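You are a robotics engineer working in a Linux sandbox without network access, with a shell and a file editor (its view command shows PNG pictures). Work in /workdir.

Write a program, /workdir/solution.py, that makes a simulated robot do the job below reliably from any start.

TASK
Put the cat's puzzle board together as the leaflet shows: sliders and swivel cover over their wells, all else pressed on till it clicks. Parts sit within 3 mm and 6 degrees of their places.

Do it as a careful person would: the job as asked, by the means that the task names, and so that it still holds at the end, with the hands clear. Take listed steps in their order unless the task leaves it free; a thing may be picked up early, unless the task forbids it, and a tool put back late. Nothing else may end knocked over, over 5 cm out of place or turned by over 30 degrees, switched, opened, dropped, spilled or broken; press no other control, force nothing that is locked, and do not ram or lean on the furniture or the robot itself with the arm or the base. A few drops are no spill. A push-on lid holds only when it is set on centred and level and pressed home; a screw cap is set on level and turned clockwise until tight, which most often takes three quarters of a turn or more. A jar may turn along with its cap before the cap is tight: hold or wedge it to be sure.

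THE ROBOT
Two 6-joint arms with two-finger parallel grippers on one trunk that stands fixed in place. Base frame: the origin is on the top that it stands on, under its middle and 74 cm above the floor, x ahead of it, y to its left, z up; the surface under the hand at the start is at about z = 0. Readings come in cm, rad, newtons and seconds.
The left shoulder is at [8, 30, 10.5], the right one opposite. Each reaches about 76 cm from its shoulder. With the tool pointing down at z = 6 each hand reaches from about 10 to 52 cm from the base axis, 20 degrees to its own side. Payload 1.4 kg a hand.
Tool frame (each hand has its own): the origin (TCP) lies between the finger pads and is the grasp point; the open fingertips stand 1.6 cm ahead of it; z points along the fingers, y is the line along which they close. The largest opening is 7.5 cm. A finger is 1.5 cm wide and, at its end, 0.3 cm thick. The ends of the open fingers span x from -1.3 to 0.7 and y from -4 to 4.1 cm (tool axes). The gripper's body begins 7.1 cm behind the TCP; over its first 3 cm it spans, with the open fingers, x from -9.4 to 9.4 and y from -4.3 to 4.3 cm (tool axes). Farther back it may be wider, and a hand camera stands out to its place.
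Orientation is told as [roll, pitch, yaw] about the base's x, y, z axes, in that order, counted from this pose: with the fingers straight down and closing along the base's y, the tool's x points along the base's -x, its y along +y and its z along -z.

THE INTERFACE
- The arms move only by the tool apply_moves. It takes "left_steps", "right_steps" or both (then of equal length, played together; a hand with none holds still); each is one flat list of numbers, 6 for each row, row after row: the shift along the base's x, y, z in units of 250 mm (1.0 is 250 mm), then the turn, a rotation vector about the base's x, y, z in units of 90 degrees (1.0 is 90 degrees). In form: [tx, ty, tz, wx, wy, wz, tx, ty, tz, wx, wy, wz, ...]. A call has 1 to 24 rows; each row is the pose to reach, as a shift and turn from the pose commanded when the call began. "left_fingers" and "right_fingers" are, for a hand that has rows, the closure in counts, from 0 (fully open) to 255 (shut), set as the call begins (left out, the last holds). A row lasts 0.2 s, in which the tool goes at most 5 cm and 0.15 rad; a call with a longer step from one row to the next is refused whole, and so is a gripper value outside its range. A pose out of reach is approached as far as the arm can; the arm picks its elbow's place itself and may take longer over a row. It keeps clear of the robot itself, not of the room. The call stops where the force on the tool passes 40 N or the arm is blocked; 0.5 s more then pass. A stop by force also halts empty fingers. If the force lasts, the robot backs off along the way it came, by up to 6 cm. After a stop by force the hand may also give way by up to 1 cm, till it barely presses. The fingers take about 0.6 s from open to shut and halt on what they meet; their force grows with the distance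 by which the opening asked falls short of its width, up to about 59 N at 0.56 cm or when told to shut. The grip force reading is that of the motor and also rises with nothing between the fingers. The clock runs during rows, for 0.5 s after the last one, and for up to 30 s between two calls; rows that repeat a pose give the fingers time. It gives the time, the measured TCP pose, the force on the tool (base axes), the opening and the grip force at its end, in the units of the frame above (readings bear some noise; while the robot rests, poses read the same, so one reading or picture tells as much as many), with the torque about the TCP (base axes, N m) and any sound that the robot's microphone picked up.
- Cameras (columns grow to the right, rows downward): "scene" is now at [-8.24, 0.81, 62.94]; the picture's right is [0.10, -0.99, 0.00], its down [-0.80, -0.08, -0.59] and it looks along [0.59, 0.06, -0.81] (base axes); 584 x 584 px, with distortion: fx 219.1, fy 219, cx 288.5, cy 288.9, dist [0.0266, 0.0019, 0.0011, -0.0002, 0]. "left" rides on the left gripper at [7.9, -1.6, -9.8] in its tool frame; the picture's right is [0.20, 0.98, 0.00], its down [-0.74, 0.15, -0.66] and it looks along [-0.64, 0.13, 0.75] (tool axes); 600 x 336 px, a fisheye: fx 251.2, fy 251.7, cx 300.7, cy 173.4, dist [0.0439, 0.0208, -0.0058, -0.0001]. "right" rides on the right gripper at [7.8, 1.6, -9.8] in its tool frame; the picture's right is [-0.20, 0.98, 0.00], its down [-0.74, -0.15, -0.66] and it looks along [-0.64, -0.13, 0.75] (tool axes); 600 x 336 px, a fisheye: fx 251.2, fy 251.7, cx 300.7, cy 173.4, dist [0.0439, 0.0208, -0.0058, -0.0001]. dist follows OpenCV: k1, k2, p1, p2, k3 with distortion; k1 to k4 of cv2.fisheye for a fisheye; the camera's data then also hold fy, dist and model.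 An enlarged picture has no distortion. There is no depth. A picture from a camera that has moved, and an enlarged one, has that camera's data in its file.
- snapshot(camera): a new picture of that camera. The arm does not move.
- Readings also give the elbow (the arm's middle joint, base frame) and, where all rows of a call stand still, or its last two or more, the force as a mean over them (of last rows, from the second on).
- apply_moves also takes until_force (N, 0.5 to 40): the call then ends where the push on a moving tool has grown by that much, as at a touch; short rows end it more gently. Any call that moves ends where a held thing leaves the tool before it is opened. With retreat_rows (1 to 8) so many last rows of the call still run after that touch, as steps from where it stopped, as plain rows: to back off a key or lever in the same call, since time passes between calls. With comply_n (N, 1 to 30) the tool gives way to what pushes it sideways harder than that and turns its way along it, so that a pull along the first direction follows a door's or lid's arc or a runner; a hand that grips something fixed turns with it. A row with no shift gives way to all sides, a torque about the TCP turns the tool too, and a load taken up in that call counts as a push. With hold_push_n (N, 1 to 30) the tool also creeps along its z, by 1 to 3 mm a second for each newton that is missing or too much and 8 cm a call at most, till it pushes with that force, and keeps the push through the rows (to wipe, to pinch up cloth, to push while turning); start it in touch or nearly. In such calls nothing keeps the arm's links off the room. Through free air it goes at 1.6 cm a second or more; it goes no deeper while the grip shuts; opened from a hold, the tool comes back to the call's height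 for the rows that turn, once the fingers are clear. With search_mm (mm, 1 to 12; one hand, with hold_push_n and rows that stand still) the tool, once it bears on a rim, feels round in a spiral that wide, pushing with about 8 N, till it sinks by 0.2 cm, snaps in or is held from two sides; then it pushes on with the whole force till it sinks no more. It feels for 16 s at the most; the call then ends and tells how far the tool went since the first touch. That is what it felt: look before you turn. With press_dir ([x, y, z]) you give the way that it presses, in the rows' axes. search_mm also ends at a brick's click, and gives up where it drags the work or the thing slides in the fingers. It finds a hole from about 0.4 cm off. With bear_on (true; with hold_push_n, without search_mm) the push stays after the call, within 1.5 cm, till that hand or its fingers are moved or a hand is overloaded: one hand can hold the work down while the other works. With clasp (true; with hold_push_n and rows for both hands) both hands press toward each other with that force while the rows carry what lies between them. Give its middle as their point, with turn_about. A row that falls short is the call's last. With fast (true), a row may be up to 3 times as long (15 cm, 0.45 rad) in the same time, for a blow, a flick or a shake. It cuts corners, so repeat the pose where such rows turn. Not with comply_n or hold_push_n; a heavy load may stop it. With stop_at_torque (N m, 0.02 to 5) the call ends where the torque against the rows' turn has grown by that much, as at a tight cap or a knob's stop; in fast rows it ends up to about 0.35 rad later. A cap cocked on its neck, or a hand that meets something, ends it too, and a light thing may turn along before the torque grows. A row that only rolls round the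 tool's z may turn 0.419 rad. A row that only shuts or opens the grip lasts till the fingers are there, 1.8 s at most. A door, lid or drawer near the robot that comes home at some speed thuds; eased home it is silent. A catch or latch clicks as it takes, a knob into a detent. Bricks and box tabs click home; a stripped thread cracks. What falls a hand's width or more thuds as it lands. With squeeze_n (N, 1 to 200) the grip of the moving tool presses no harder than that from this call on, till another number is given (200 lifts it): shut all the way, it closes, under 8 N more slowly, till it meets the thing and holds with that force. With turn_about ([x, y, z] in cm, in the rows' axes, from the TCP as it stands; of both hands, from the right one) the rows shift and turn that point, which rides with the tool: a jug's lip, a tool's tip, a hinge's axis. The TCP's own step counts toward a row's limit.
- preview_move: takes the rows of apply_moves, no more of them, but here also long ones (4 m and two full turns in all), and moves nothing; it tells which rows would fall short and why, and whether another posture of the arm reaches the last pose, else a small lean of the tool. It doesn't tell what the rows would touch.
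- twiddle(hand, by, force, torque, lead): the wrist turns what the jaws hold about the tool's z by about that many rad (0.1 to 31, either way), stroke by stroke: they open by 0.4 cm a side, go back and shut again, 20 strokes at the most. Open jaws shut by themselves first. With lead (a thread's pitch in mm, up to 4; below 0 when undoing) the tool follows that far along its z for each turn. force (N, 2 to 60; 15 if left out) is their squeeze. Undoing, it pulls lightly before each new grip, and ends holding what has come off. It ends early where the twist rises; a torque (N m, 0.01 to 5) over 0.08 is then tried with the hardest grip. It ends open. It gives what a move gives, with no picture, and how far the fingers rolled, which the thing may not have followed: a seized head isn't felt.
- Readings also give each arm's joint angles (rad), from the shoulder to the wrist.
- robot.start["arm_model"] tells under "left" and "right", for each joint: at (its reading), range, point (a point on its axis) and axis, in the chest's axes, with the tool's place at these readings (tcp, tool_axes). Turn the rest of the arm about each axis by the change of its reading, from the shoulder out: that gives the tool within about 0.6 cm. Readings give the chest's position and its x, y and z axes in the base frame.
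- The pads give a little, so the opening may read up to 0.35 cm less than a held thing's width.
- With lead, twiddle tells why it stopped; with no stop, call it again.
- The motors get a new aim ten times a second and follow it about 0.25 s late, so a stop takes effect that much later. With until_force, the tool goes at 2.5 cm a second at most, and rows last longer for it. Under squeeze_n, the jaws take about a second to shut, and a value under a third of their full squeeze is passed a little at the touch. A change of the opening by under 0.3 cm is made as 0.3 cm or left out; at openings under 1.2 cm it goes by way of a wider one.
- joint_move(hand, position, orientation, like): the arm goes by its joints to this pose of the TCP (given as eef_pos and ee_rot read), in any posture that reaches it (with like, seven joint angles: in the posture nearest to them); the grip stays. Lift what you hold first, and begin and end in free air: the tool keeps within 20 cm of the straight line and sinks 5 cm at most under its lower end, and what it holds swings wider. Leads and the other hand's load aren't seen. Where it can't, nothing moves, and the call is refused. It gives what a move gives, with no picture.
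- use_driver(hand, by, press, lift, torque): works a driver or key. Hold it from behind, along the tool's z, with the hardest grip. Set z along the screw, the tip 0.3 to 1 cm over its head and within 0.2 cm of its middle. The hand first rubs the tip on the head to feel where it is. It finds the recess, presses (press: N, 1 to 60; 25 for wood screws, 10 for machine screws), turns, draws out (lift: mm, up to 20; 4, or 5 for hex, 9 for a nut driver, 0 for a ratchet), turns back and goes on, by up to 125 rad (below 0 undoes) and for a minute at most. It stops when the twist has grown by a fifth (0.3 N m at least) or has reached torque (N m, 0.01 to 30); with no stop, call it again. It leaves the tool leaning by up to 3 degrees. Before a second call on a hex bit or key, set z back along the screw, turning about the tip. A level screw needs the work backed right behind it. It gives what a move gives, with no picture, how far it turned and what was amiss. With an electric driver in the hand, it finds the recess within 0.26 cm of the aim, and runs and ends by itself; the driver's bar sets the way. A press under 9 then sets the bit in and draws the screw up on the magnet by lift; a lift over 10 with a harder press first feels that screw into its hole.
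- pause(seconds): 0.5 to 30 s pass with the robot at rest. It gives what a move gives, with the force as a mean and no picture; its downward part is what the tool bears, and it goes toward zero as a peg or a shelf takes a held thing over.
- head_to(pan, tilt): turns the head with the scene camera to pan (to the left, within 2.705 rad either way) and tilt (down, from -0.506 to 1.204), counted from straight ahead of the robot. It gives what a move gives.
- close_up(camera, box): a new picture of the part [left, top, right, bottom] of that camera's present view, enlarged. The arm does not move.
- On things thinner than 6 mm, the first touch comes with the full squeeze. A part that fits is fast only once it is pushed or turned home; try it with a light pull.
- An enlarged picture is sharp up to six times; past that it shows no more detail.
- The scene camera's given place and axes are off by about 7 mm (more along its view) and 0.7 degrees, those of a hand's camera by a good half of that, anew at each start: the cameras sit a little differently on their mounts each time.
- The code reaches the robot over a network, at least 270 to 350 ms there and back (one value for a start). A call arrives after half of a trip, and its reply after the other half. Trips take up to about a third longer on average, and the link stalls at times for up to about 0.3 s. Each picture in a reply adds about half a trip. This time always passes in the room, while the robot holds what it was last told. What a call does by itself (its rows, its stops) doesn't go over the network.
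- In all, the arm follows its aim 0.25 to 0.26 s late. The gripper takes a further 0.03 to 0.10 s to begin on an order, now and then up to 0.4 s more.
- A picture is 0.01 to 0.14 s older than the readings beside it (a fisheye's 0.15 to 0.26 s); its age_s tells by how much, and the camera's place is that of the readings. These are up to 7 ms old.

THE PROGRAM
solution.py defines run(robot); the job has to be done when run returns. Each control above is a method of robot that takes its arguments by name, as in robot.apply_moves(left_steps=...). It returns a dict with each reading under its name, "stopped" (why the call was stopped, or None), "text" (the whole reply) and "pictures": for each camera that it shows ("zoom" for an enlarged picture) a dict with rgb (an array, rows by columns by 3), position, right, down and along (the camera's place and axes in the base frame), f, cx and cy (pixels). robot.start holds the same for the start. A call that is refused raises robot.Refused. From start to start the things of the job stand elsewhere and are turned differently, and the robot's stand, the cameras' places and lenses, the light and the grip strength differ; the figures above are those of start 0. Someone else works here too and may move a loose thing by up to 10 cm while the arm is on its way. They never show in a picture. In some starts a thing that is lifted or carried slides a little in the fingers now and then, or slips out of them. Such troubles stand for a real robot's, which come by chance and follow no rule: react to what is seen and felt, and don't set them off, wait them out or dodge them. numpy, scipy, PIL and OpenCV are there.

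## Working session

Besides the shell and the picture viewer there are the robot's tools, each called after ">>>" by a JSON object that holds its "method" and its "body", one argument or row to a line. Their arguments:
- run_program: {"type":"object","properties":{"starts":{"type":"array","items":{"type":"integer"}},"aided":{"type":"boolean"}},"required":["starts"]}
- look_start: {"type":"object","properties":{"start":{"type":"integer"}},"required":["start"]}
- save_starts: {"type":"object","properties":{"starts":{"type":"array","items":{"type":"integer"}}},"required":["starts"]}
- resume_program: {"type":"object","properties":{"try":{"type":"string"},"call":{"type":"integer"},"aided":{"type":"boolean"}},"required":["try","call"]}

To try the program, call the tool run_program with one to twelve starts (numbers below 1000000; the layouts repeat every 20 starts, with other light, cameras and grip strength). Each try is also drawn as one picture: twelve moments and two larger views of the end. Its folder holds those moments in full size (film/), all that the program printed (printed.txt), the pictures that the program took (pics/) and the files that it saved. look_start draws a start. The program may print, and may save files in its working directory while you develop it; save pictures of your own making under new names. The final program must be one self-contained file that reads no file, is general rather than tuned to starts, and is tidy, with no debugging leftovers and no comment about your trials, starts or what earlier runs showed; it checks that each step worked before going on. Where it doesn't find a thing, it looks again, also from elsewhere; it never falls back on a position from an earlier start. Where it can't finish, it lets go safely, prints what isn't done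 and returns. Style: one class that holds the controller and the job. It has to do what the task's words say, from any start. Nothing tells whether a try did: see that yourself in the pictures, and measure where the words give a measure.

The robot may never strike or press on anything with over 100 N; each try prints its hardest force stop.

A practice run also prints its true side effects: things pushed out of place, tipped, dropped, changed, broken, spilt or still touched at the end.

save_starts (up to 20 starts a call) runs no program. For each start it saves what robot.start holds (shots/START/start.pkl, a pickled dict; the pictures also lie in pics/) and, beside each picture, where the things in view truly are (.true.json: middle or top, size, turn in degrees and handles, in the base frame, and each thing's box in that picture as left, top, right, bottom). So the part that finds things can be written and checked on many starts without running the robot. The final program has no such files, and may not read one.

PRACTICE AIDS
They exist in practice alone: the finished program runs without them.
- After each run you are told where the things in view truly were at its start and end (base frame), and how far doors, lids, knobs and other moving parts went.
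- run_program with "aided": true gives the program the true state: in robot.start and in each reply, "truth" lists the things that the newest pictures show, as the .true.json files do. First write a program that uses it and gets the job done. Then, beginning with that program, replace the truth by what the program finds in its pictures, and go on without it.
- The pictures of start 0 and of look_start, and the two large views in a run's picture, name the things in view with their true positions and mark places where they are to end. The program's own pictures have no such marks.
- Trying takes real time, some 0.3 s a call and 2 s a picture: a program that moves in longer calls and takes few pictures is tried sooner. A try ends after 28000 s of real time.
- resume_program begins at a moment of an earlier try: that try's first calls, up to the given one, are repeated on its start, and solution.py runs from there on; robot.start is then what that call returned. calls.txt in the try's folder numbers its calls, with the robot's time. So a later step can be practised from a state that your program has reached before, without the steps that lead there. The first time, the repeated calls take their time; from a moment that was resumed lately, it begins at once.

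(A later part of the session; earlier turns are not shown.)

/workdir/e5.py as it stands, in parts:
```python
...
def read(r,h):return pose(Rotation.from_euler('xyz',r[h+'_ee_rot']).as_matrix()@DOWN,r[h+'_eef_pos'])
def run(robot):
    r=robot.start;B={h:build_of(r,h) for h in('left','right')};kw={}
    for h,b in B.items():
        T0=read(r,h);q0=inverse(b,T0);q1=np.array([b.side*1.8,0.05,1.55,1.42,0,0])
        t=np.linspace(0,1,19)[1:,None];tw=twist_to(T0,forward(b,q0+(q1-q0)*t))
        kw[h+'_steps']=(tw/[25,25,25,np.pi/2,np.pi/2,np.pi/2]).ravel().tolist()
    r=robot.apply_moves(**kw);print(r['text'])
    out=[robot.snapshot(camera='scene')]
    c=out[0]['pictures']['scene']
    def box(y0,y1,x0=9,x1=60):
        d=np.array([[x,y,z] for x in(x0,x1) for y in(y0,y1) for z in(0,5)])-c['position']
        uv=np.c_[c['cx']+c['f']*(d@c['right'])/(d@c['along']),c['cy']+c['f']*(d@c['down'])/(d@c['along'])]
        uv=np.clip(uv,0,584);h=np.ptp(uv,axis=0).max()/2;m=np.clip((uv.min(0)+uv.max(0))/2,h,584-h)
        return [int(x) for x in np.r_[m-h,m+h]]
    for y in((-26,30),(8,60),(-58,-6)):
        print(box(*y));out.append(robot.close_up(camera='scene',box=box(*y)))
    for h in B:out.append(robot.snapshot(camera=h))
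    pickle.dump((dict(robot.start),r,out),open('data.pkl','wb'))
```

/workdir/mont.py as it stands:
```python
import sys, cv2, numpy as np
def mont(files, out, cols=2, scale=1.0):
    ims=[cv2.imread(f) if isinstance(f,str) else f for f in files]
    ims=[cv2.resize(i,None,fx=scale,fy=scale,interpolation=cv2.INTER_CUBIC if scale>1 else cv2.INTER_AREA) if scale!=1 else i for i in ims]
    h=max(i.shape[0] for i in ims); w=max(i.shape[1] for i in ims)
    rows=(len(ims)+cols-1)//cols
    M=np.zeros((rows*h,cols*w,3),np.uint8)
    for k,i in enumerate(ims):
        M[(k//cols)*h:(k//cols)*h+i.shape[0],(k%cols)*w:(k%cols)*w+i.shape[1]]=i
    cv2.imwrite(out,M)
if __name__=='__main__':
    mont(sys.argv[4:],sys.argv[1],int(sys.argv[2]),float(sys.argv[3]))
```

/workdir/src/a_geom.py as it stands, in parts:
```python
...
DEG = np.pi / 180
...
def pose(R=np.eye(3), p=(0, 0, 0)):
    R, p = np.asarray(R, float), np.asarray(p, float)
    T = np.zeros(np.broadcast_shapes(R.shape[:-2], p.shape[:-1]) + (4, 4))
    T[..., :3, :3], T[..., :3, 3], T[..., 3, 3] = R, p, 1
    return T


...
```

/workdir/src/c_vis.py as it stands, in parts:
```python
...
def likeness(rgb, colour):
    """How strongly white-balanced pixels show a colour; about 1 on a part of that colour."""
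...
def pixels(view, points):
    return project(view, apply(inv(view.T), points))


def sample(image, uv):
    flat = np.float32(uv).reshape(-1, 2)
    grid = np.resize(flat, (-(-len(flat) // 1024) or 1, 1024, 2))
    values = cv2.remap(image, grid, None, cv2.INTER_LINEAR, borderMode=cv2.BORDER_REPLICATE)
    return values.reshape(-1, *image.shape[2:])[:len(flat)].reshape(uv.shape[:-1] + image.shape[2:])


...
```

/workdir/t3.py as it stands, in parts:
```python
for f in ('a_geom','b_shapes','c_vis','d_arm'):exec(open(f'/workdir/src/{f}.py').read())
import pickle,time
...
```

View /workdir/v/a.png

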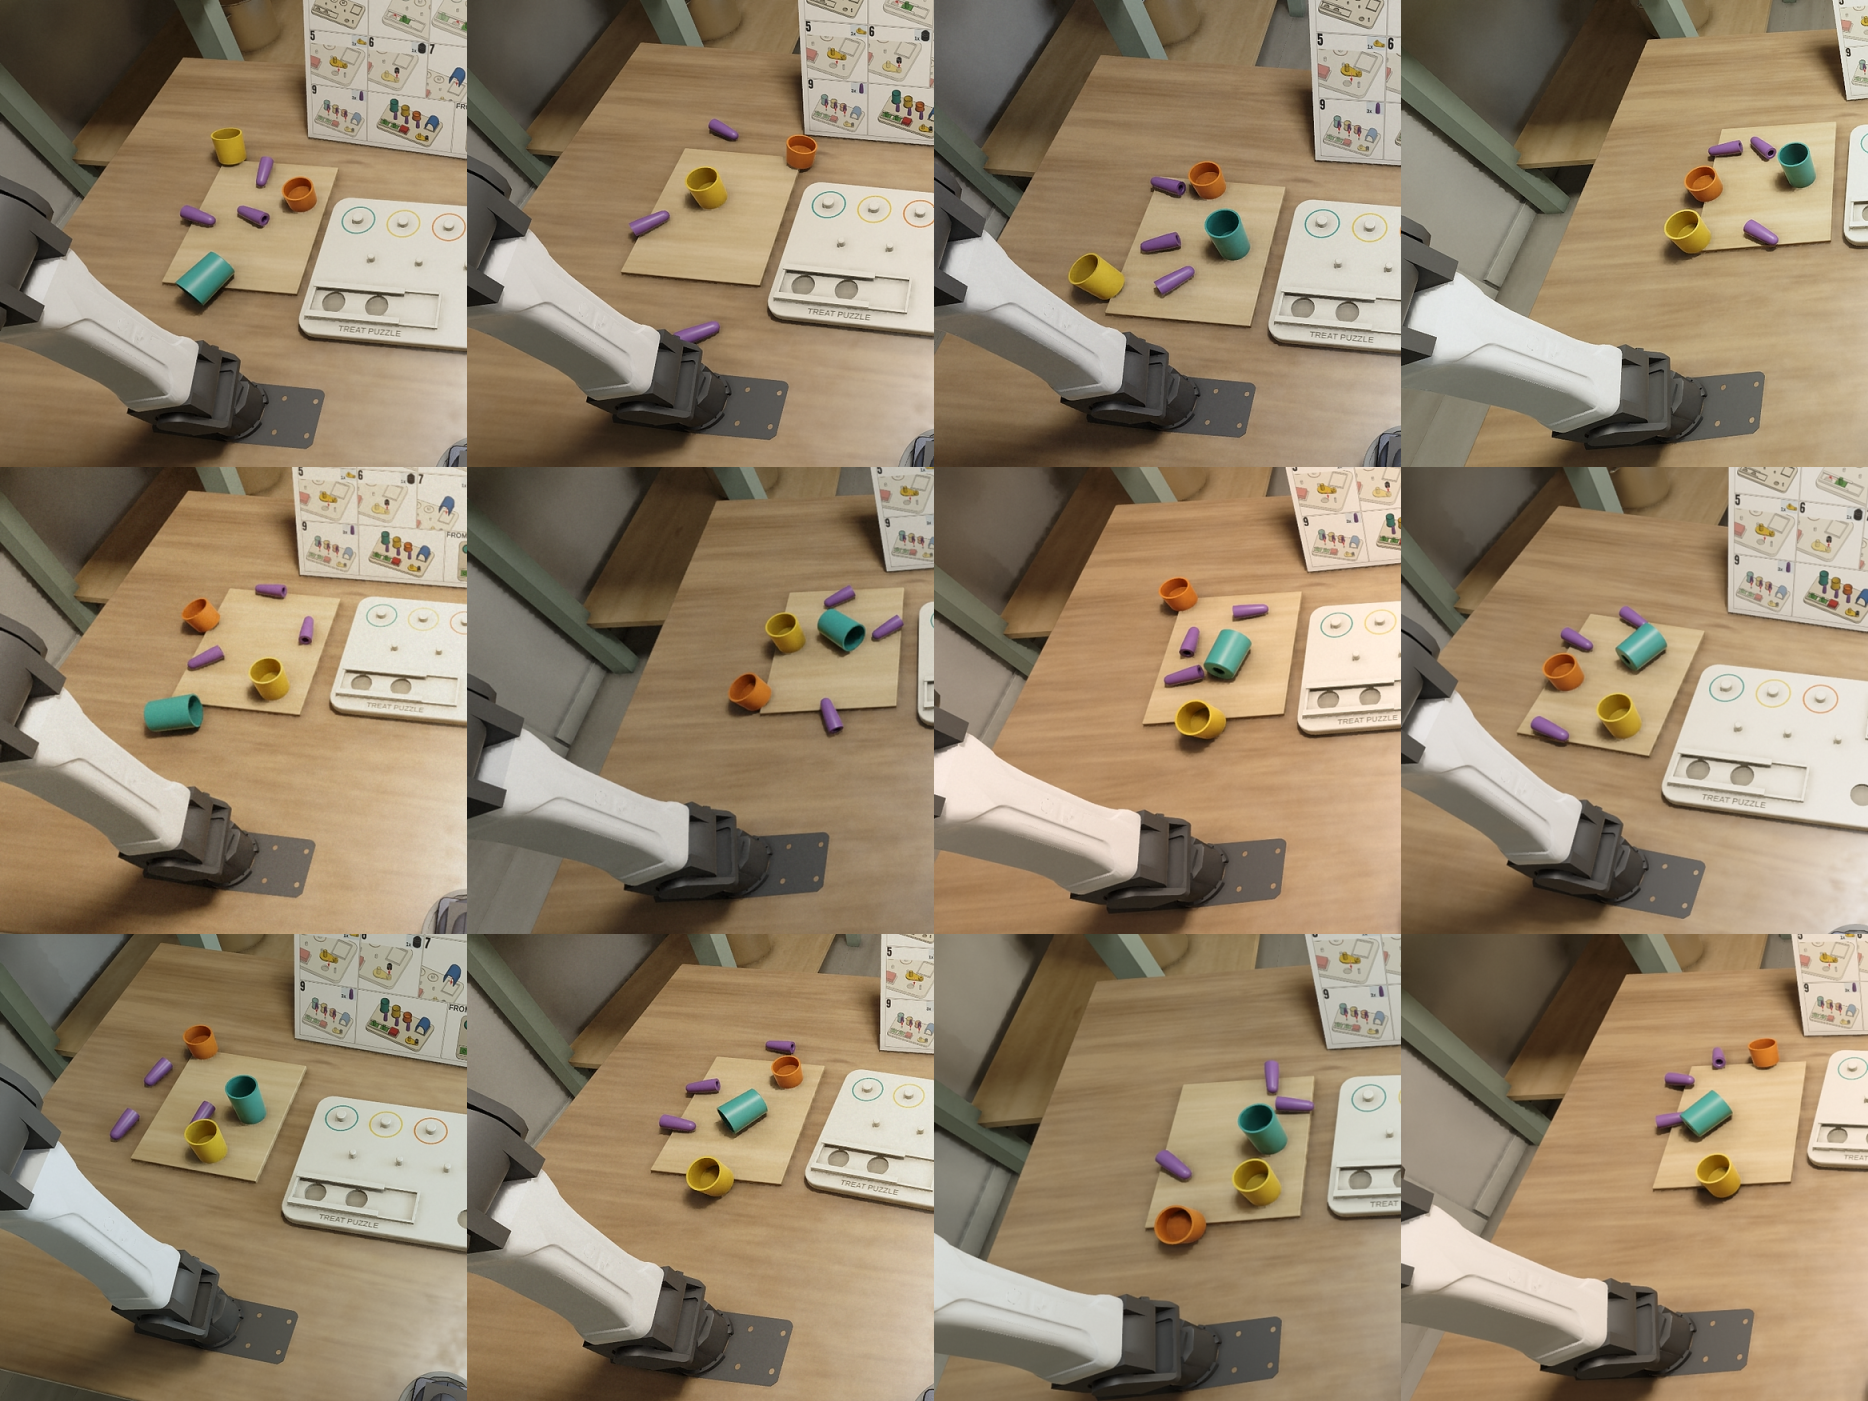

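View /workdir/v/b.png

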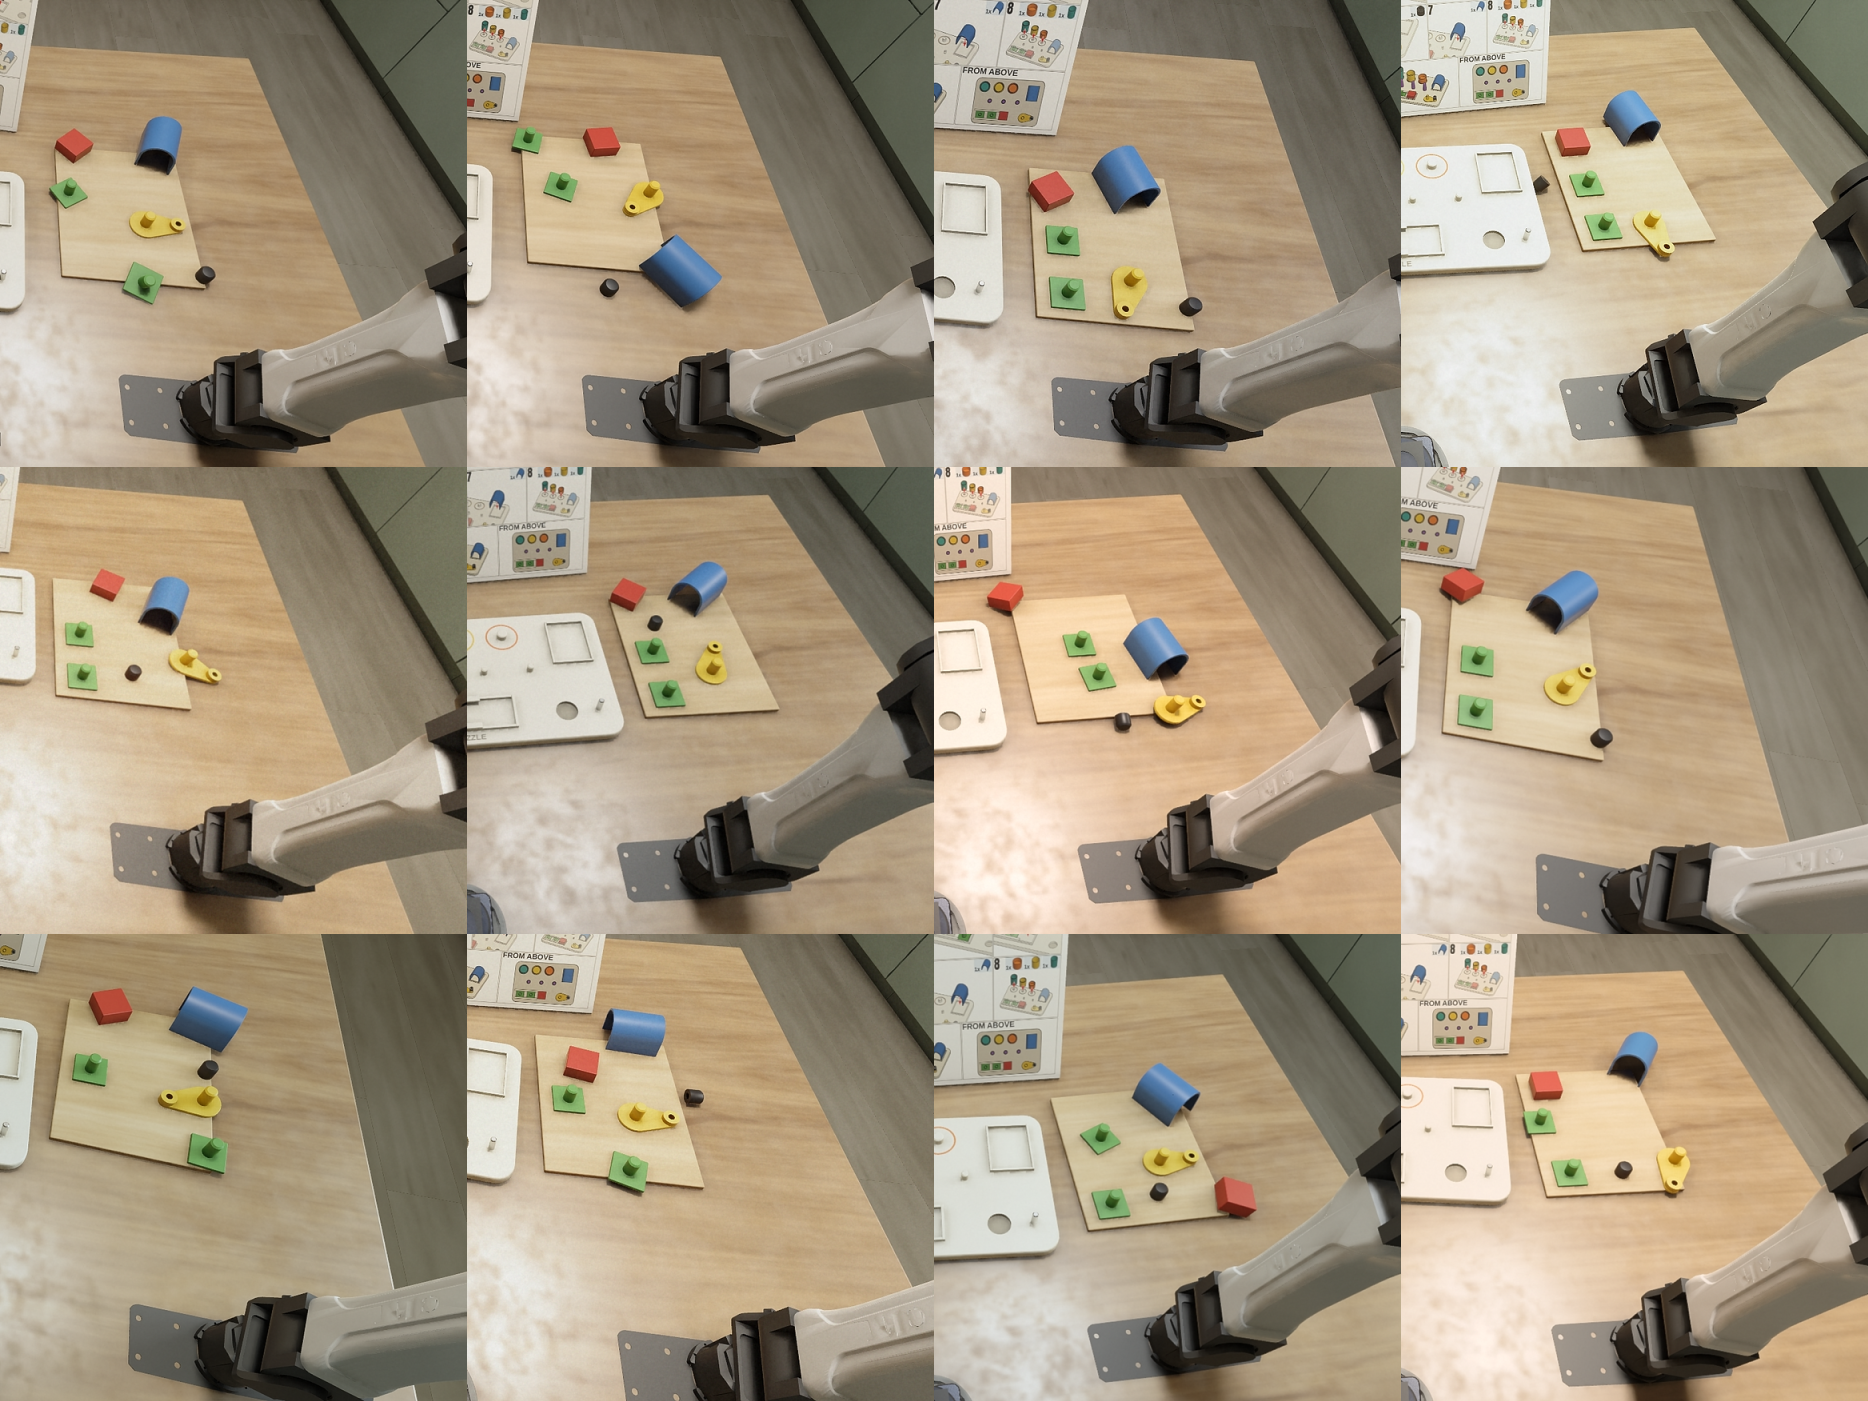

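```bash
cd /workdir && sed -i "s/;print(r\['text'\])//; s/print(box(\*y));//" e5.py && cat src/a_geom.py src/d_arm.py e5.py > solution.py
```

```text
(no output)
```

>>> {"method": "run_program", "body": {
  "starts": [12,13,14,15,16,17,18,19],
  "aided": true
}}

```text
start 12: the program ran to its end; ended at 7 s after 7 calls; force stops 0; side effects: none; picture: runs/008_start12/film.png
truly, at the start (base frame, cm): cat puzzle base middle [32.4, -3.2, 2.0], turned -90.0 degrees; green slider middle [25.5, -27.5, 2.3], turned -90.0 degrees; green slider middle [33.5, -27.5, 2.3], turned -90.0 degrees; yellow swivel cover middle [26.2, -42.6, 2.3], turned -156.0 degrees; teal treat pot middle [33.6, 27.1, 3.0], turned 86.0 degrees; yellow treat pot middle [26.0, 22.5, 3.2], turned -90.0 degrees; orange treat pot middle [45.8, 19.7, 2.5], turned 88.0 degrees; purple peg middle [44.0, 36.0, 1.7], turned 158.0 degrees; purple peg middle [38.4, 34.0, 1.8], turned -99.0 degrees; purple peg middle [32.7, 37.0, 1.7], turned -159.0 degrees; red stop block middle [40.7, -28.0, 1.9], turned 85.0 degrees; blue tunnel middle [46.3, -37.3, 3.1], turned 151.0 degrees; black pin cap middle [26.5, -36.1, 1.8], turned -37.0 degrees; treat pot board middle [34.0, 27.5, 0.4], turned -90.0 degrees; slider board middle [34.0, -33.5, 0.4], turned -90.0 degrees; cat puzzle leaflet middle [61.2, -4.7, 13.3], turned -92.0 degrees
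truly, at the end (base frame, cm): cat puzzle base middle [32.4, -3.2, 2.0], turned -90.0 degrees; green slider middle [25.5, -27.5, 2.3], turned -90.0 degrees; green slider middle [33.5, -27.5, 2.3], turned -90.0 degrees; yellow swivel cover middle [26.2, -42.6, 2.3], turned -156.0 degrees; teal treat pot middle [33.6, 27.1, 3.0], turned 86.0 degrees; yellow treat pot middle [26.0, 22.5, 3.2], turned -90.0 degrees; orange treat pot middle [45.8, 19.7, 2.5], turned 88.0 degrees; purple peg middle [44.0, 36.0, 1.7], turned 158.0 degrees; purple peg middle [38.4, 34.0, 1.8], turned -99.0 degrees; purple peg middle [32.7, 37.0, 1.7], turned -159.0 degrees; red stop block middle [40.7, -28.0, 1.9], turned 85.0 degrees; blue tunnel middle [46.3, -37.3, 3.1], turned 151.0 degrees; black pin cap middle [26.5, -36.1, 1.8], turned -37.0 degrees

start 13: the program ran to its end; ended at 8 s after 7 calls; force stops 0; side effects: none; picture: runs/008_start13/film.png
truly, at the start (base frame, cm): cat puzzle base middle [29.9, -4.7, 2.0], turned -88.0 degrees; green slider middle [20.8, -37.2, 2.1], turned -30.0 degrees; green slider middle [33.5, -27.5, 2.3], turned -90.0 degrees; yellow swivel cover middle [31.8, -41.2, 2.3], turned -160.0 degrees; teal treat pot middle [40.3, 38.2, 2.9], turned 93.0 degrees; yellow treat pot middle [20.8, 29.0, 2.9], turned 52.0 degrees; orange treat pot middle [36.8, 19.5, 2.5], turned -96.0 degrees; purple peg middle [33.4, 34.4, 1.7], turned 92.0 degrees; purple peg middle [37.6, 30.4, 1.7], turned 98.0 degrees; purple peg middle [42.8, 27.6, 1.8], turned -90.0 degrees; red stop block middle [43.3, -29.9, 1.9], turned 160.0 degrees; blue tunnel middle [44.8, -40.5, 3.5], turned -137.0 degrees; black pin cap middle [21.9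, -44.9, 1.0], turned 0.0 degrees; treat pot board middle [34.0, 27.5, 0.4], turned -90.0 degrees; slider board middle [34.0, -33.5, 0.4], turned -90.0 degrees; cat puzzle leaflet middle [61.9, -2.0, 13.3], turned -90.0 degrees
truly, at the end (base frame, cm): cat puzzle base middle [29.9, -4.7, 2.0], turned -88.0 degrees; green slider middle [20.8, -37.2, 2.1], turned -30.0 degrees; green slider middle [33.5, -27.5, 2.3], turned -90.0 degrees; yellow swivel cover middle [31.8, -41.2, 2.3], turned -160.0 degrees; teal treat pot middle [40.3, 38.2, 2.9], turned 93.0 degrees; yellow treat pot middle [20.8, 29.0, 2.9], turned 52.0 degrees; orange treat pot middle [36.8, 19.5, 2.5], turned -96.0 degrees; purple peg middle [33.4, 34.4, 1.7], turned 92.0 degrees; purple peg middle [37.6, 30.4, 1.7], turned 98.0 degrees; purple peg middle [42.8, 27.6, 1.8], turned -90.0 degrees; red stop block middle [43.3, -29.9, 1.9], turned 160.0 degrees; blue tunnel middle [44.8, -40.5, 3.5], turned -137.0 degrees; black pin cap middle [21.9, -44.9, 1.0], turned 0.0 degrees; slider board middle [34.0, -33.5, 0.4], turned -90.0 degrees

start 14: the program ran to its end; ended at 7 s after 7 calls; force stops 0; side effects: none; picture: runs/008_start14/film.png
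truly, at the start (base frame, cm): cat puzzle base middle [29.8, 0.4, 2.0], turned -88.0 degrees; green slider middle [20.5, -22.5, 2.3], turned -90.0 degrees; green slider middle [28.5, -22.5, 2.3], turned -90.0 degrees; yellow swivel cover middle [26.5, -33.0, 2.3], turned -90.0 degrees; yellow treat pot middle [27.7, 42.2, 3.2], turned 164.0 degrees; orange treat pot middle [40.4, 25.3, 2.5], turned -146.0 degrees; purple peg middle [31.3, 20.5, 1.0], turned -124.0 degrees; purple peg middle [29.4, 33.3, 1.8], turned -152.0 degrees; purple peg middle [36.1, 40.1, 1.8], turned -87.0 degrees; red stop block middle [37.3, -24.5, 1.9], turned 56.0 degrees; blue tunnel middle [36.2, -39.6, 3.1], turned -64.0 degrees; black pin cap middle [36.0, -31.4, 1.8], turned 104.0 degrees; slider board middle [29.0, -28.5, 0.4], turned -90.0 degrees; treat pot board middle [29.0, 32.5, 0.4], turned -90.0 degrees; cat puzzle leaflet middle [57.0, -1.6, 13.3], turned -91.0 degrees
truly, at the end (base frame, cm): cat puzzle base middle [29.8, 0.4, 2.0], turned -88.0 degrees; green slider middle [20.5, -22.5, 2.3], turned -90.0 degrees; green slider middle [28.5, -22.5, 2.3], turned -90.0 degrees; yellow swivel cover middle [26.5, -33.0, 2.3], turned -90.0 degrees; teal treat pot middle [16.4, 37.9, 2.9], turned 179.0 degrees; yellow treat pot middle [27.7, 42.2, 3.2], turned 164.0 degrees; orange treat pot middle [40.4, 25.3, 2.5], turned -146.0 degrees; purple peg middle [31.3, 20.5, 1.0], turned -124.0 degrees; purple peg middle [29.4, 33.3, 1.8], turned -152.0 degrees; purple peg middle [36.1, 40.1, 1.8], turned -87.0 degrees; red stop block middle [37.3, -24.5, 1.9], turned 56.0 degrees; blue tunnel middle [36.2, -39.6, 3.1], turned -64.0 degrees; black pin cap middle [36.0,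 -31.4, 1.8], turned 104.0 degrees; treat pot board middle [29.0, 32.5, 0.4], turned -90.0 degrees; slider board middle [29.0, -28.5, 0.4], turned -90.0 degrees

start 15: the program ran to its end; ended at 8 s after 7 calls; force stops 0; side effects: none; picture: runs/008_start15/film.png
truly, at the start (base frame, cm): cat puzzle base middle [33.2, 1.6, 2.0], turned -93.0 degrees; green slider middle [30.5, -22.5, 2.3], turned -90.0 degrees; green slider middle [38.5, -22.5, 2.3], turned -90.0 degrees; yellow swivel cover middle [27.6, -39.9, 2.0], turned -141.0 degrees; teal treat pot middle [39.8, 28.5, 3.8], turned -90.0 degrees; yellow treat pot middle [31.8, 28.4, 3.2], turned -90.0 degrees; orange treat pot middle [49.1, 31.9, 2.5], turned -160.0 degrees; purple peg middle [40.2, 44.2, 1.5], turned 50.0 degrees; purple peg middle [47.8, 37.3, 1.7], turned -79.0 degrees; purple peg middle [21.6, 36.6, 1.0], turned 1.0 degrees; red stop block middle [45.5, -21.6, 1.9], turned 100.0 degrees; blue tunnel middle [40.4, -39.4, 3.1], turned -62.0 degrees; black pin cap middle [42.8, -27.6, 1.8], turned 166.0 degrees; treat pot board middle [39.8, 33.5, 0.4], turned -90.0 degrees; slider board middle [39.0, -28.5, 0.4], turned -90.0 degrees; cat puzzle leaflet middle [67.7, 2.0, 13.3], turned -90.0 degrees
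truly, at the end (base frame, cm): cat puzzle base middle [33.2, 1.6, 2.0], turned -93.0 degrees; green slider middle [30.5, -22.5, 2.3], turned -90.0 degrees; green slider middle [38.5, -22.5, 2.3], turned -90.0 degrees; yellow swivel cover middle [27.6, -39.9, 2.0], turned -141.0 degrees; teal treat pot middle [39.8, 28.5, 3.8], turned -90.0 degrees; yellow treat pot middle [31.8, 28.4, 3.2], turned -90.0 degrees; orange treat pot middle [49.1, 31.9, 2.5], turned -160.0 degrees; purple peg middle [40.2, 44.2, 1.5], turned 50.0 degrees; purple peg middle [47.8, 37.3, 1.7], turned -79.0 degrees; purple peg middle [21.6, 36.6, 1.0], turned 1.0 degrees; red stop block middle [45.5, -21.6, 1.9], turned 100.0 degrees; blue tunnel middle [40.4, -39.4, 3.1], turned -62.0 degrees; black pin cap middle [42.8, -27.6, 1.8], turned 166.0 degrees

start 16: the program ran to its end; ended at 7 s after 7 calls; force stops 0; side effects: none; picture: runs/008_start16/film.png
truly, at the start (base frame, cm): cat puzzle base middle [35.0, -3.0, 2.0], turned -90.0 degrees; green slider middle [30.5, -27.5, 2.3], turned -90.0 degrees; green slider middle [38.5, -27.5, 2.3], turned -90.0 degrees; yellow swivel cover middle [37.3, -40.4, 2.3], turned -71.0 degrees; teal treat pot middle [53.8, 49.9, 2.2], turned -93.0 degrees; yellow treat pot middle [25.6, 26.8, 2.8], turned 137.0 degrees; orange treat pot middle [48.8, 18.7, 2.5], turned 152.0 degrees; purple peg middle [25.9, 36.6, 0.9], turned -152.0 degrees; purple peg middle [32.1, 34.3, 1.7], turned 47.0 degrees; purple peg middle [42.5, 45.6, 1.0], turned 66.0 degrees; red stop block middle [46.2, -25.2, 1.9], turned 48.0 degrees; blue tunnel middle [46.6, -44.5, 3.4], turned 3.0 degrees; black pin cap middle [28.7, -44.8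, 1.0], turned 178.0 degrees; treat pot board middle [39.0, 27.5, 0.4], turned -90.0 degrees; slider board middle [39.0, -33.5, 0.4], turned -90.0 degrees; cat puzzle leaflet middle [65.4, -0.5, 13.3], turned -88.0 degrees
truly, at the end (base frame, cm): cat puzzle base middle [35.0, -3.0, 2.0], turned -90.0 degrees; green slider middle [30.5, -27.5, 2.3], turned -90.0 degrees; green slider middle [38.5, -27.5, 2.3], turned -90.0 degrees; yellow swivel cover middle [37.3, -40.4, 2.3], turned -71.0 degrees; teal treat pot middle [53.8, 49.9, 2.2], turned -93.0 degrees; yellow treat pot middle [25.6, 26.8, 2.8], turned 137.0 degrees; orange treat pot middle [48.8, 18.7, 2.5], turned 152.0 degrees; purple peg middle [25.9, 36.6, 0.9], turned -152.0 degrees; purple peg middle [32.1, 34.3, 1.7], turned 47.0 degrees; purple peg middle [42.5, 45.6, 1.0], turned 66.0 degrees; red stop block middle [46.2, -25.2, 1.9], turned 48.0 degrees; blue tunnel middle [46.6, -44.5, 3.4], turned 3.0 degrees; black pin cap middle [28.7, -44.8, 1.0], turned 178.0 degrees

start 17: the program ran to its end; ended at 7 s after 7 calls; force stops 0; side effects: none; picture: runs/008_start17/film.png
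truly, at the start (base frame, cm): cat puzzle base middle [38.0, 2.9, 2.0], turned -86.0 degrees; green slider middle [30.5, -22.5, 2.3], turned -90.0 degrees; green slider middle [38.5, -22.5, 2.3], turned -90.0 degrees; yellow swivel cover middle [37.6, -33.1, 2.3], turned 82.0 degrees; teal treat pot middle [41.1, 34.5, 3.0], turned 31.0 degrees; yellow treat pot middle [30.1, 30.6, 3.2], turned -113.0 degrees; orange treat pot middle [43.5, 25.5, 2.5], turned -52.0 degrees; purple peg middle [46.9, 41.1, 1.7], turned -48.0 degrees; purple peg middle [39.2, 41.9, 1.7], turned 163.0 degrees; purple peg middle [29.2, 41.1, 1.7], turned -140.0 degrees; red stop block middle [44.7, -23.5, 1.9], turned 20.0 degrees; blue tunnel middle [47.6, -37.6, 3.1], turned 79.0 degrees; black pin cap middle [31.0, -35.2, 1.8], turned 119.0 degrees; slider board middle [39.0, -28.5, 0.4], turned -90.0 degrees; treat pot board middle [39.0, 32.5, 0.4], turned -90.0 degrees; cat puzzle leaflet middle [66.9, 5.5, 13.3], turned -90.0 degrees
truly, at the end (base frame, cm): cat puzzle base middle [38.0, 2.9, 2.0], turned -86.0 degrees; green slider middle [30.5, -22.5, 2.3], turned -90.0 degrees; green slider middle [38.5, -22.5, 2.3], turned -90.0 degrees; yellow swivel cover middle [37.6, -33.1, 2.3], turned 82.0 degrees; teal treat pot middle [41.1, 34.5, 3.0], turned 31.0 degrees; yellow treat pot middle [30.1, 30.6, 3.2], turned -113.0 degrees; orange treat pot middle [43.5, 25.5, 2.5], turned -52.0 degrees; purple peg middle [46.9, 41.1, 1.7], turned -48.0 degrees; purple peg middle [39.2, 41.9, 1.7], turned 163.0 degrees; purple peg middle [29.2, 41.1, 1.7], turned -140.0 degrees; red stop block middle [44.7, -23.5, 1.9], turned 20.0 degrees; blue tunnel middle [47.6, -37.6, 3.1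], turned 79.0 degrees; black pin cap middle [31.0, -35.2, 1.8], turned 119.0 degrees

start 18: the program ran to its end; ended at 7 s after 7 calls; force stops 0; side effects: none; picture: runs/008_start18/film.png
truly, at the start (base frame, cm): cat puzzle base middle [29.1, -8.9, 2.0], turned -92.0 degrees; green slider middle [25.5, -32.5, 2.3], turned -90.0 degrees; green slider middle [33.5, -32.5, 2.3], turned -90.0 degrees; yellow swivel cover middle [42.4, -34.7, 2.3], turned 169.0 degrees; teal treat pot middle [34.0, 17.5, 3.8], turned -90.0 degrees; yellow treat pot middle [41.4, 25.0, 3.2], turned 177.0 degrees; orange treat pot middle [46.6, 11.5, 2.2], turned 145.0 degrees; purple peg middle [36.2, 24.8, 1.7], turned -45.0 degrees; purple peg middle [24.7, 33.5, 1.4], turned 48.0 degrees; purple peg middle [27.8, 34.7, 1.2], turned 159.0 degrees; red stop block middle [23.9, -47.2, 1.9], turned -66.0 degrees; blue tunnel middle [38.1, -46.0, 3.5], turned -135.0 degrees; black pin cap middle [23.6, -37.8, 1.8], turned 12.0 degrees; treat pot board middle [34.0, 22.5, 0.4], turned -90.0 degrees; slider board middle [34.0, -38.5, 0.4], turned -90.0 degrees; cat puzzle leaflet middle [61.2, -7.0, 13.3], turned -89.0 degrees
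truly, at the end (base frame, cm): cat puzzle base middle [29.1, -8.9, 2.0], turned -92.0 degrees; green slider middle [25.5, -32.5, 2.3], turned -90.0 degrees; green slider middle [33.5, -32.5, 2.3], turned -90.0 degrees; yellow swivel cover middle [42.4, -34.7, 2.3], turned 169.0 degrees; teal treat pot middle [34.0, 17.5, 3.8], turned -90.0 degrees; yellow treat pot middle [41.4, 25.0, 3.2], turned 177.0 degrees; orange treat pot middle [46.6, 11.5, 2.2], turned 145.0 degrees; purple peg middle [36.2, 24.8, 1.7], turned -45.0 degrees; purple peg middle [24.7, 33.5, 1.4], turned 48.0 degrees; purple peg middle [27.8, 34.7, 1.2], turned 159.0 degrees; red stop block middle [23.9, -47.2, 1.9], turned -66.0 degrees; blue tunnel middle [38.1, -46.0, 3.5], turned -135.0 degrees; black pin cap middle [23.6, -37.8, 1.8], turned 12.0 degrees; slider board middle [34.0, -38.5, 0.4], turned -90.0 degrees

start 19: the program ran to its end; ended at 8 s after 7 calls; force stops 0; side effects: none; picture: runs/008_start19/film.png
truly, at the start (base frame, cm): cat puzzle base middle [32.1, 2.9, 2.0], turned -93.0 degrees; green slider middle [30.5, -22.5, 2.3], turned -90.0 degrees; green slider middle [38.5, -22.5, 2.3], turned -90.0 degrees; yellow swivel cover middle [38.3, -38.0, 2.3], turned -173.0 degrees; teal treat pot middle [42.6, 29.5, 3.0], turned -58.0 degrees; yellow treat pot middle [31.0, 27.5, 3.2], turned -90.0 degrees; orange treat pot middle [40.3, 42.1, 2.5], turned -175.0 degrees; purple peg middle [56.1, 19.2, 1.0], turned -19.0 degrees; purple peg middle [44.1, 36.9, 1.8], turned 26.0 degrees; purple peg middle [49.5, 36.7, 1.7], turned -104.0 degrees; red stop block middle [49.8, -26.1, 1.9], turned -112.0 degrees; blue tunnel middle [47.5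, -34.5, 3.5], turned 5.0 degrees; black pin cap middle [29.7, -30.4, 1.8], turned -136.0 degrees; slider board middle [39.0, -28.5, 0.4], turned -90.0 degrees; treat pot board middle [39.0, 32.5, 0.4], turned -90.0 degrees; cat puzzle leaflet middle [66.6, 2.3, 13.3], turned -93.0 degrees
truly, at the end (base frame, cm): cat puzzle base middle [32.1, 2.9, 2.0], turned -93.0 degrees; green slider middle [30.5, -22.5, 2.3], turned -90.0 degrees; green slider middle [38.5, -22.5, 2.3], turned -90.0 degrees; yellow swivel cover middle [38.3, -38.0, 2.3], turned -173.0 degrees; teal treat pot middle [42.6, 29.5, 3.0], turned -58.0 degrees; yellow treat pot middle [31.0, 27.5, 3.2], turned -90.0 degrees; orange treat pot middle [40.3, 42.1, 2.5], turned -175.0 degrees; purple peg middle [56.1, 19.2, 1.0], turned -19.0 degrees; purple peg middle [44.1, 36.9, 1.8], turned 26.0 degrees; purple peg middle [49.5, 36.7, 1.7], turned -104.0 degrees; red stop block middle [49.8, -26.1, 1.9], turned -112.0 degrees; blue tunnel middle [47.5, -34.5, 3.5], turned 5.0 degrees; black pin cap middle [29.7, -30.4, 1.8], turned -136.0 degrees
```

```bash
cd /workdir && ls runs src && for s in $(seq 0 19); do ls runs/00[78]_start$s/data.pkl; done | wc -l && python3 - <<'E'
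import pickle,glob
st,r,out=pickle.load(open('runs/007_start3/data.pkl','rb'))
print(out[2]['truth'][:3]); print({k:v for k,v in out[2]['pictures']['zoom'].items() if k!='rgb'}); print(out[2].keys())
E
df -h /workdir | tail -1
```

```text
runs:
002_start0
003_start0
004_start7
005_start14
006_start6
007_start0
007_start1
007_start10
007_start11
007_start2
007_start3
007_start4
007_start5
007_start6
007_start7
007_start8
007_start9
008_start12
008_start13
008_start14
008_start15
008_start16
008_start17
008_start18
008_start19

src:
a_geom.py
b_shapes.py
c_vis.py
d_arm.py
20
[{'name': 'cat puzzle base', 'centre': [36.8, -6.8, 2.0], 'size': [34.0, 23.0, 4.0], 'yaw': -92.0, 'tilt': 0, 'foot_top_z': [0.0, 4.0]}, {'name': 'green slider', 'centre': [30.5, -32.5, 2.3], 'size': [4.4, 4.4, 3.0], 'yaw': -90.0, 'tilt': 0, 'foot_top_z': [0.8, 3.8]}, {'name': 'green slider', 'centre': [38.5, -32.5, 2.3], 'size': [4.4, 4.4, 3.0], 'yaw': -90.0, 'tilt': 0, 'foot_top_z': [0.8, 3.8]}]
{'position': array([-8.12, -0.62, 63.07]), 'right': array([-0.0784, -0.9969,  0.    ]), 'down': array([-0.7962,  0.0626, -0.6018]), 'along': array([ 0.5999, -0.0472, -0.7987]), 'f': 592.1, 'cx': 666.5, 'cy': 215.1, 'age_s': 0.041}
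dict_keys(['stopped', 'text', '2.54 times; it has an f, cx and cy of its own', 'truth', 'pictures'])
/dev/vda        252G  2.0G   80G   3% /
```

```bash
cd /workdir && cat > lk.py <<'E'
for f in ('a_geom','b_shapes','c_vis','d_arm'):exec(open(f'/workdir/src/{f}.py').read())
import pickle,glob
from mont import mont
def view_of(p,gain=1):
    u,_,v=np.linalg.svd(np.column_stack([p['right'],p['down'],p['along']]))
    return Record(image=cv2.GaussianBlur(np.float32(p['rgb']*gain),(0,0),.7),T=pose(u@v,p['position']),f=np.array([p['f'],p.get('fy',p['f'])]),centre=np.array([p['cx'],p['cy']]),dist=p.get('dist'),model=p.get('model'))
def data(s):return pickle.load(open(glob.glob(f'runs/00[78]_start{s}/data.pkl')[0],'rb'))
def truth(d):
    T=[]
    for r in [d[0]]+d[2]:
        for t in r['truth']:
            if not any(u['name']==t['name'] and np.linalg.norm(np.subtract(u['centre'],t['centre']))<1 for u in T):T.append(t)
    return T
if __name__=='__main__':
    import collections
    S=collections.defaultdict(list)
    for s in range(20):
        d=data(s);T=truth(d);b=T[0];v=view_of(d[2][1]['pictures']['zoom'])
        g=np.array(b['centre'])+np.c_[np.random.uniform(-9,9,300),np.random.uniform(-13,13,300),np.zeros(300)]
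        w=np.median(sample(v.image,pixels(v,g)),0);gain=w.mean()/w;S['white'].append(w)
        for t in T[1:]:
            if 'leaflet' in t['name']:continue
            v=view_of(d[2][2 if t['centre'][1]>b['centre'][1] else 3]['pictures']['zoom'],gain)
            c=t['name'].split()[0]
            if 'board' in t['name']:
                for nm,off in(('board',0),('table',-20)):
                    g=np.array(t['centre'])+np.c_[np.random.uniform(-9,9,300)*(.4 if off else 1)+off,np.random.uniform(-8,8,300),np.zeros(300)]
                    S[nm].append(np.median(sample(v.image,pixels(v,g)),0))
                continue
            px=sample(v.image,pixels(v,np.array(t['centre'])+np.random.uniform(-1.5,1.5,(500,3))))
            l=likeness(px,c);S[c].append(np.median(px[l>=np.percentile(l,80)],0))
    for k,a in S.items():
        a=np.array(a)+4;r,g,b=a.T;hue=np.arctan2(np.sqrt(3)*(g-b),2*r-g-b)/DEG
        print('%7s'%k,a.mean(0).round(),'hue',np.percentile(hue,[0,10,50,90,100]).round(),'full',np.percentile(np.log(a.max(1)/a.min(1)),[0,10,50,90,100]).round(2),'g/r',np.percentile(g/r,[0,50,100]).round(2),'max',np.percentile(a.max(1),[0,100]).round())
E
OMP_NUM_THREADS=1 python3 lk.py
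```

```text
  white [231. 227. 215.] hue [31. 34. 48. 73. 86.] full [0.02 0.03 0.07 0.13 0.15] g/r [0.94 0.98 1.01] max [211. 258.]
  green [ 70. 104.  48.] hue [ 85.  91.  97. 102. 105.] full [0.42 0.55 0.91 0.99 1.07] g/r [1.24 1.52 1.78] max [ 71. 170.]
 yellow [162. 130.  40.] hue [42. 43. 45. 48. 51.] full [0.43 0.93 1.57 2.13 2.39] g/r [0.71 0.79 0.94] max [114. 249.]
   teal [ 67. 130. 125.] hue [-133.  170.  175.  179.  179.] full [0.04 0.61 0.76 0.97 1.34] g/r [1.01 2.14 3.83] max [ 34. 207.]
 orange [146.  75.  25.] hue [21. 21. 25. 26. 27.] full [1.57 1.62 1.75 2.18 2.19] g/r [0.43 0.51 0.56] max [120. 179.]
 purple [124.  87. 140.] hue [-85. -83. -78. -71.   5.] full [0.31 0.42 0.49 0.56 0.64] g/r [0.61 0.7  0.75] max [ 71. 204.]
    red [162.  71.  57.] hue [ 3.  5.  7. 11. 13.] full [0.76 0.81 1.21 1.38 1.44] g/r [0.34 0.43 0.52] max [111. 241.]
   blue [ 89. 133. 186.] hue [-150. -149. -146. -145. -145.] full [0.58 0.65 0.75 0.86 0.91] g/r [1.37 1.5  1.66] max [138. 234.]
  black [69. 61. 55.] hue [ 9. 18. 25. 34. 39.] full [0.04 0.06 0.24 0.47 0.53] g/r [0.75 0.9  0.97] max [ 40. 146.]
  board [203. 186. 155.] hue [36. 38. 40. 41. 45.] full [0.18 0.22 0.26 0.32 0.35] g/r [0.89 0.92 0.95] max [168. 247.]
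  table [173. 154. 131.] hue [-118.   27.   33.   35.   37.] full [0.02 0.12 0.26 0.42 0.46] g/r [0.83 0.9  1.  ] max [ 79. 231.]
```

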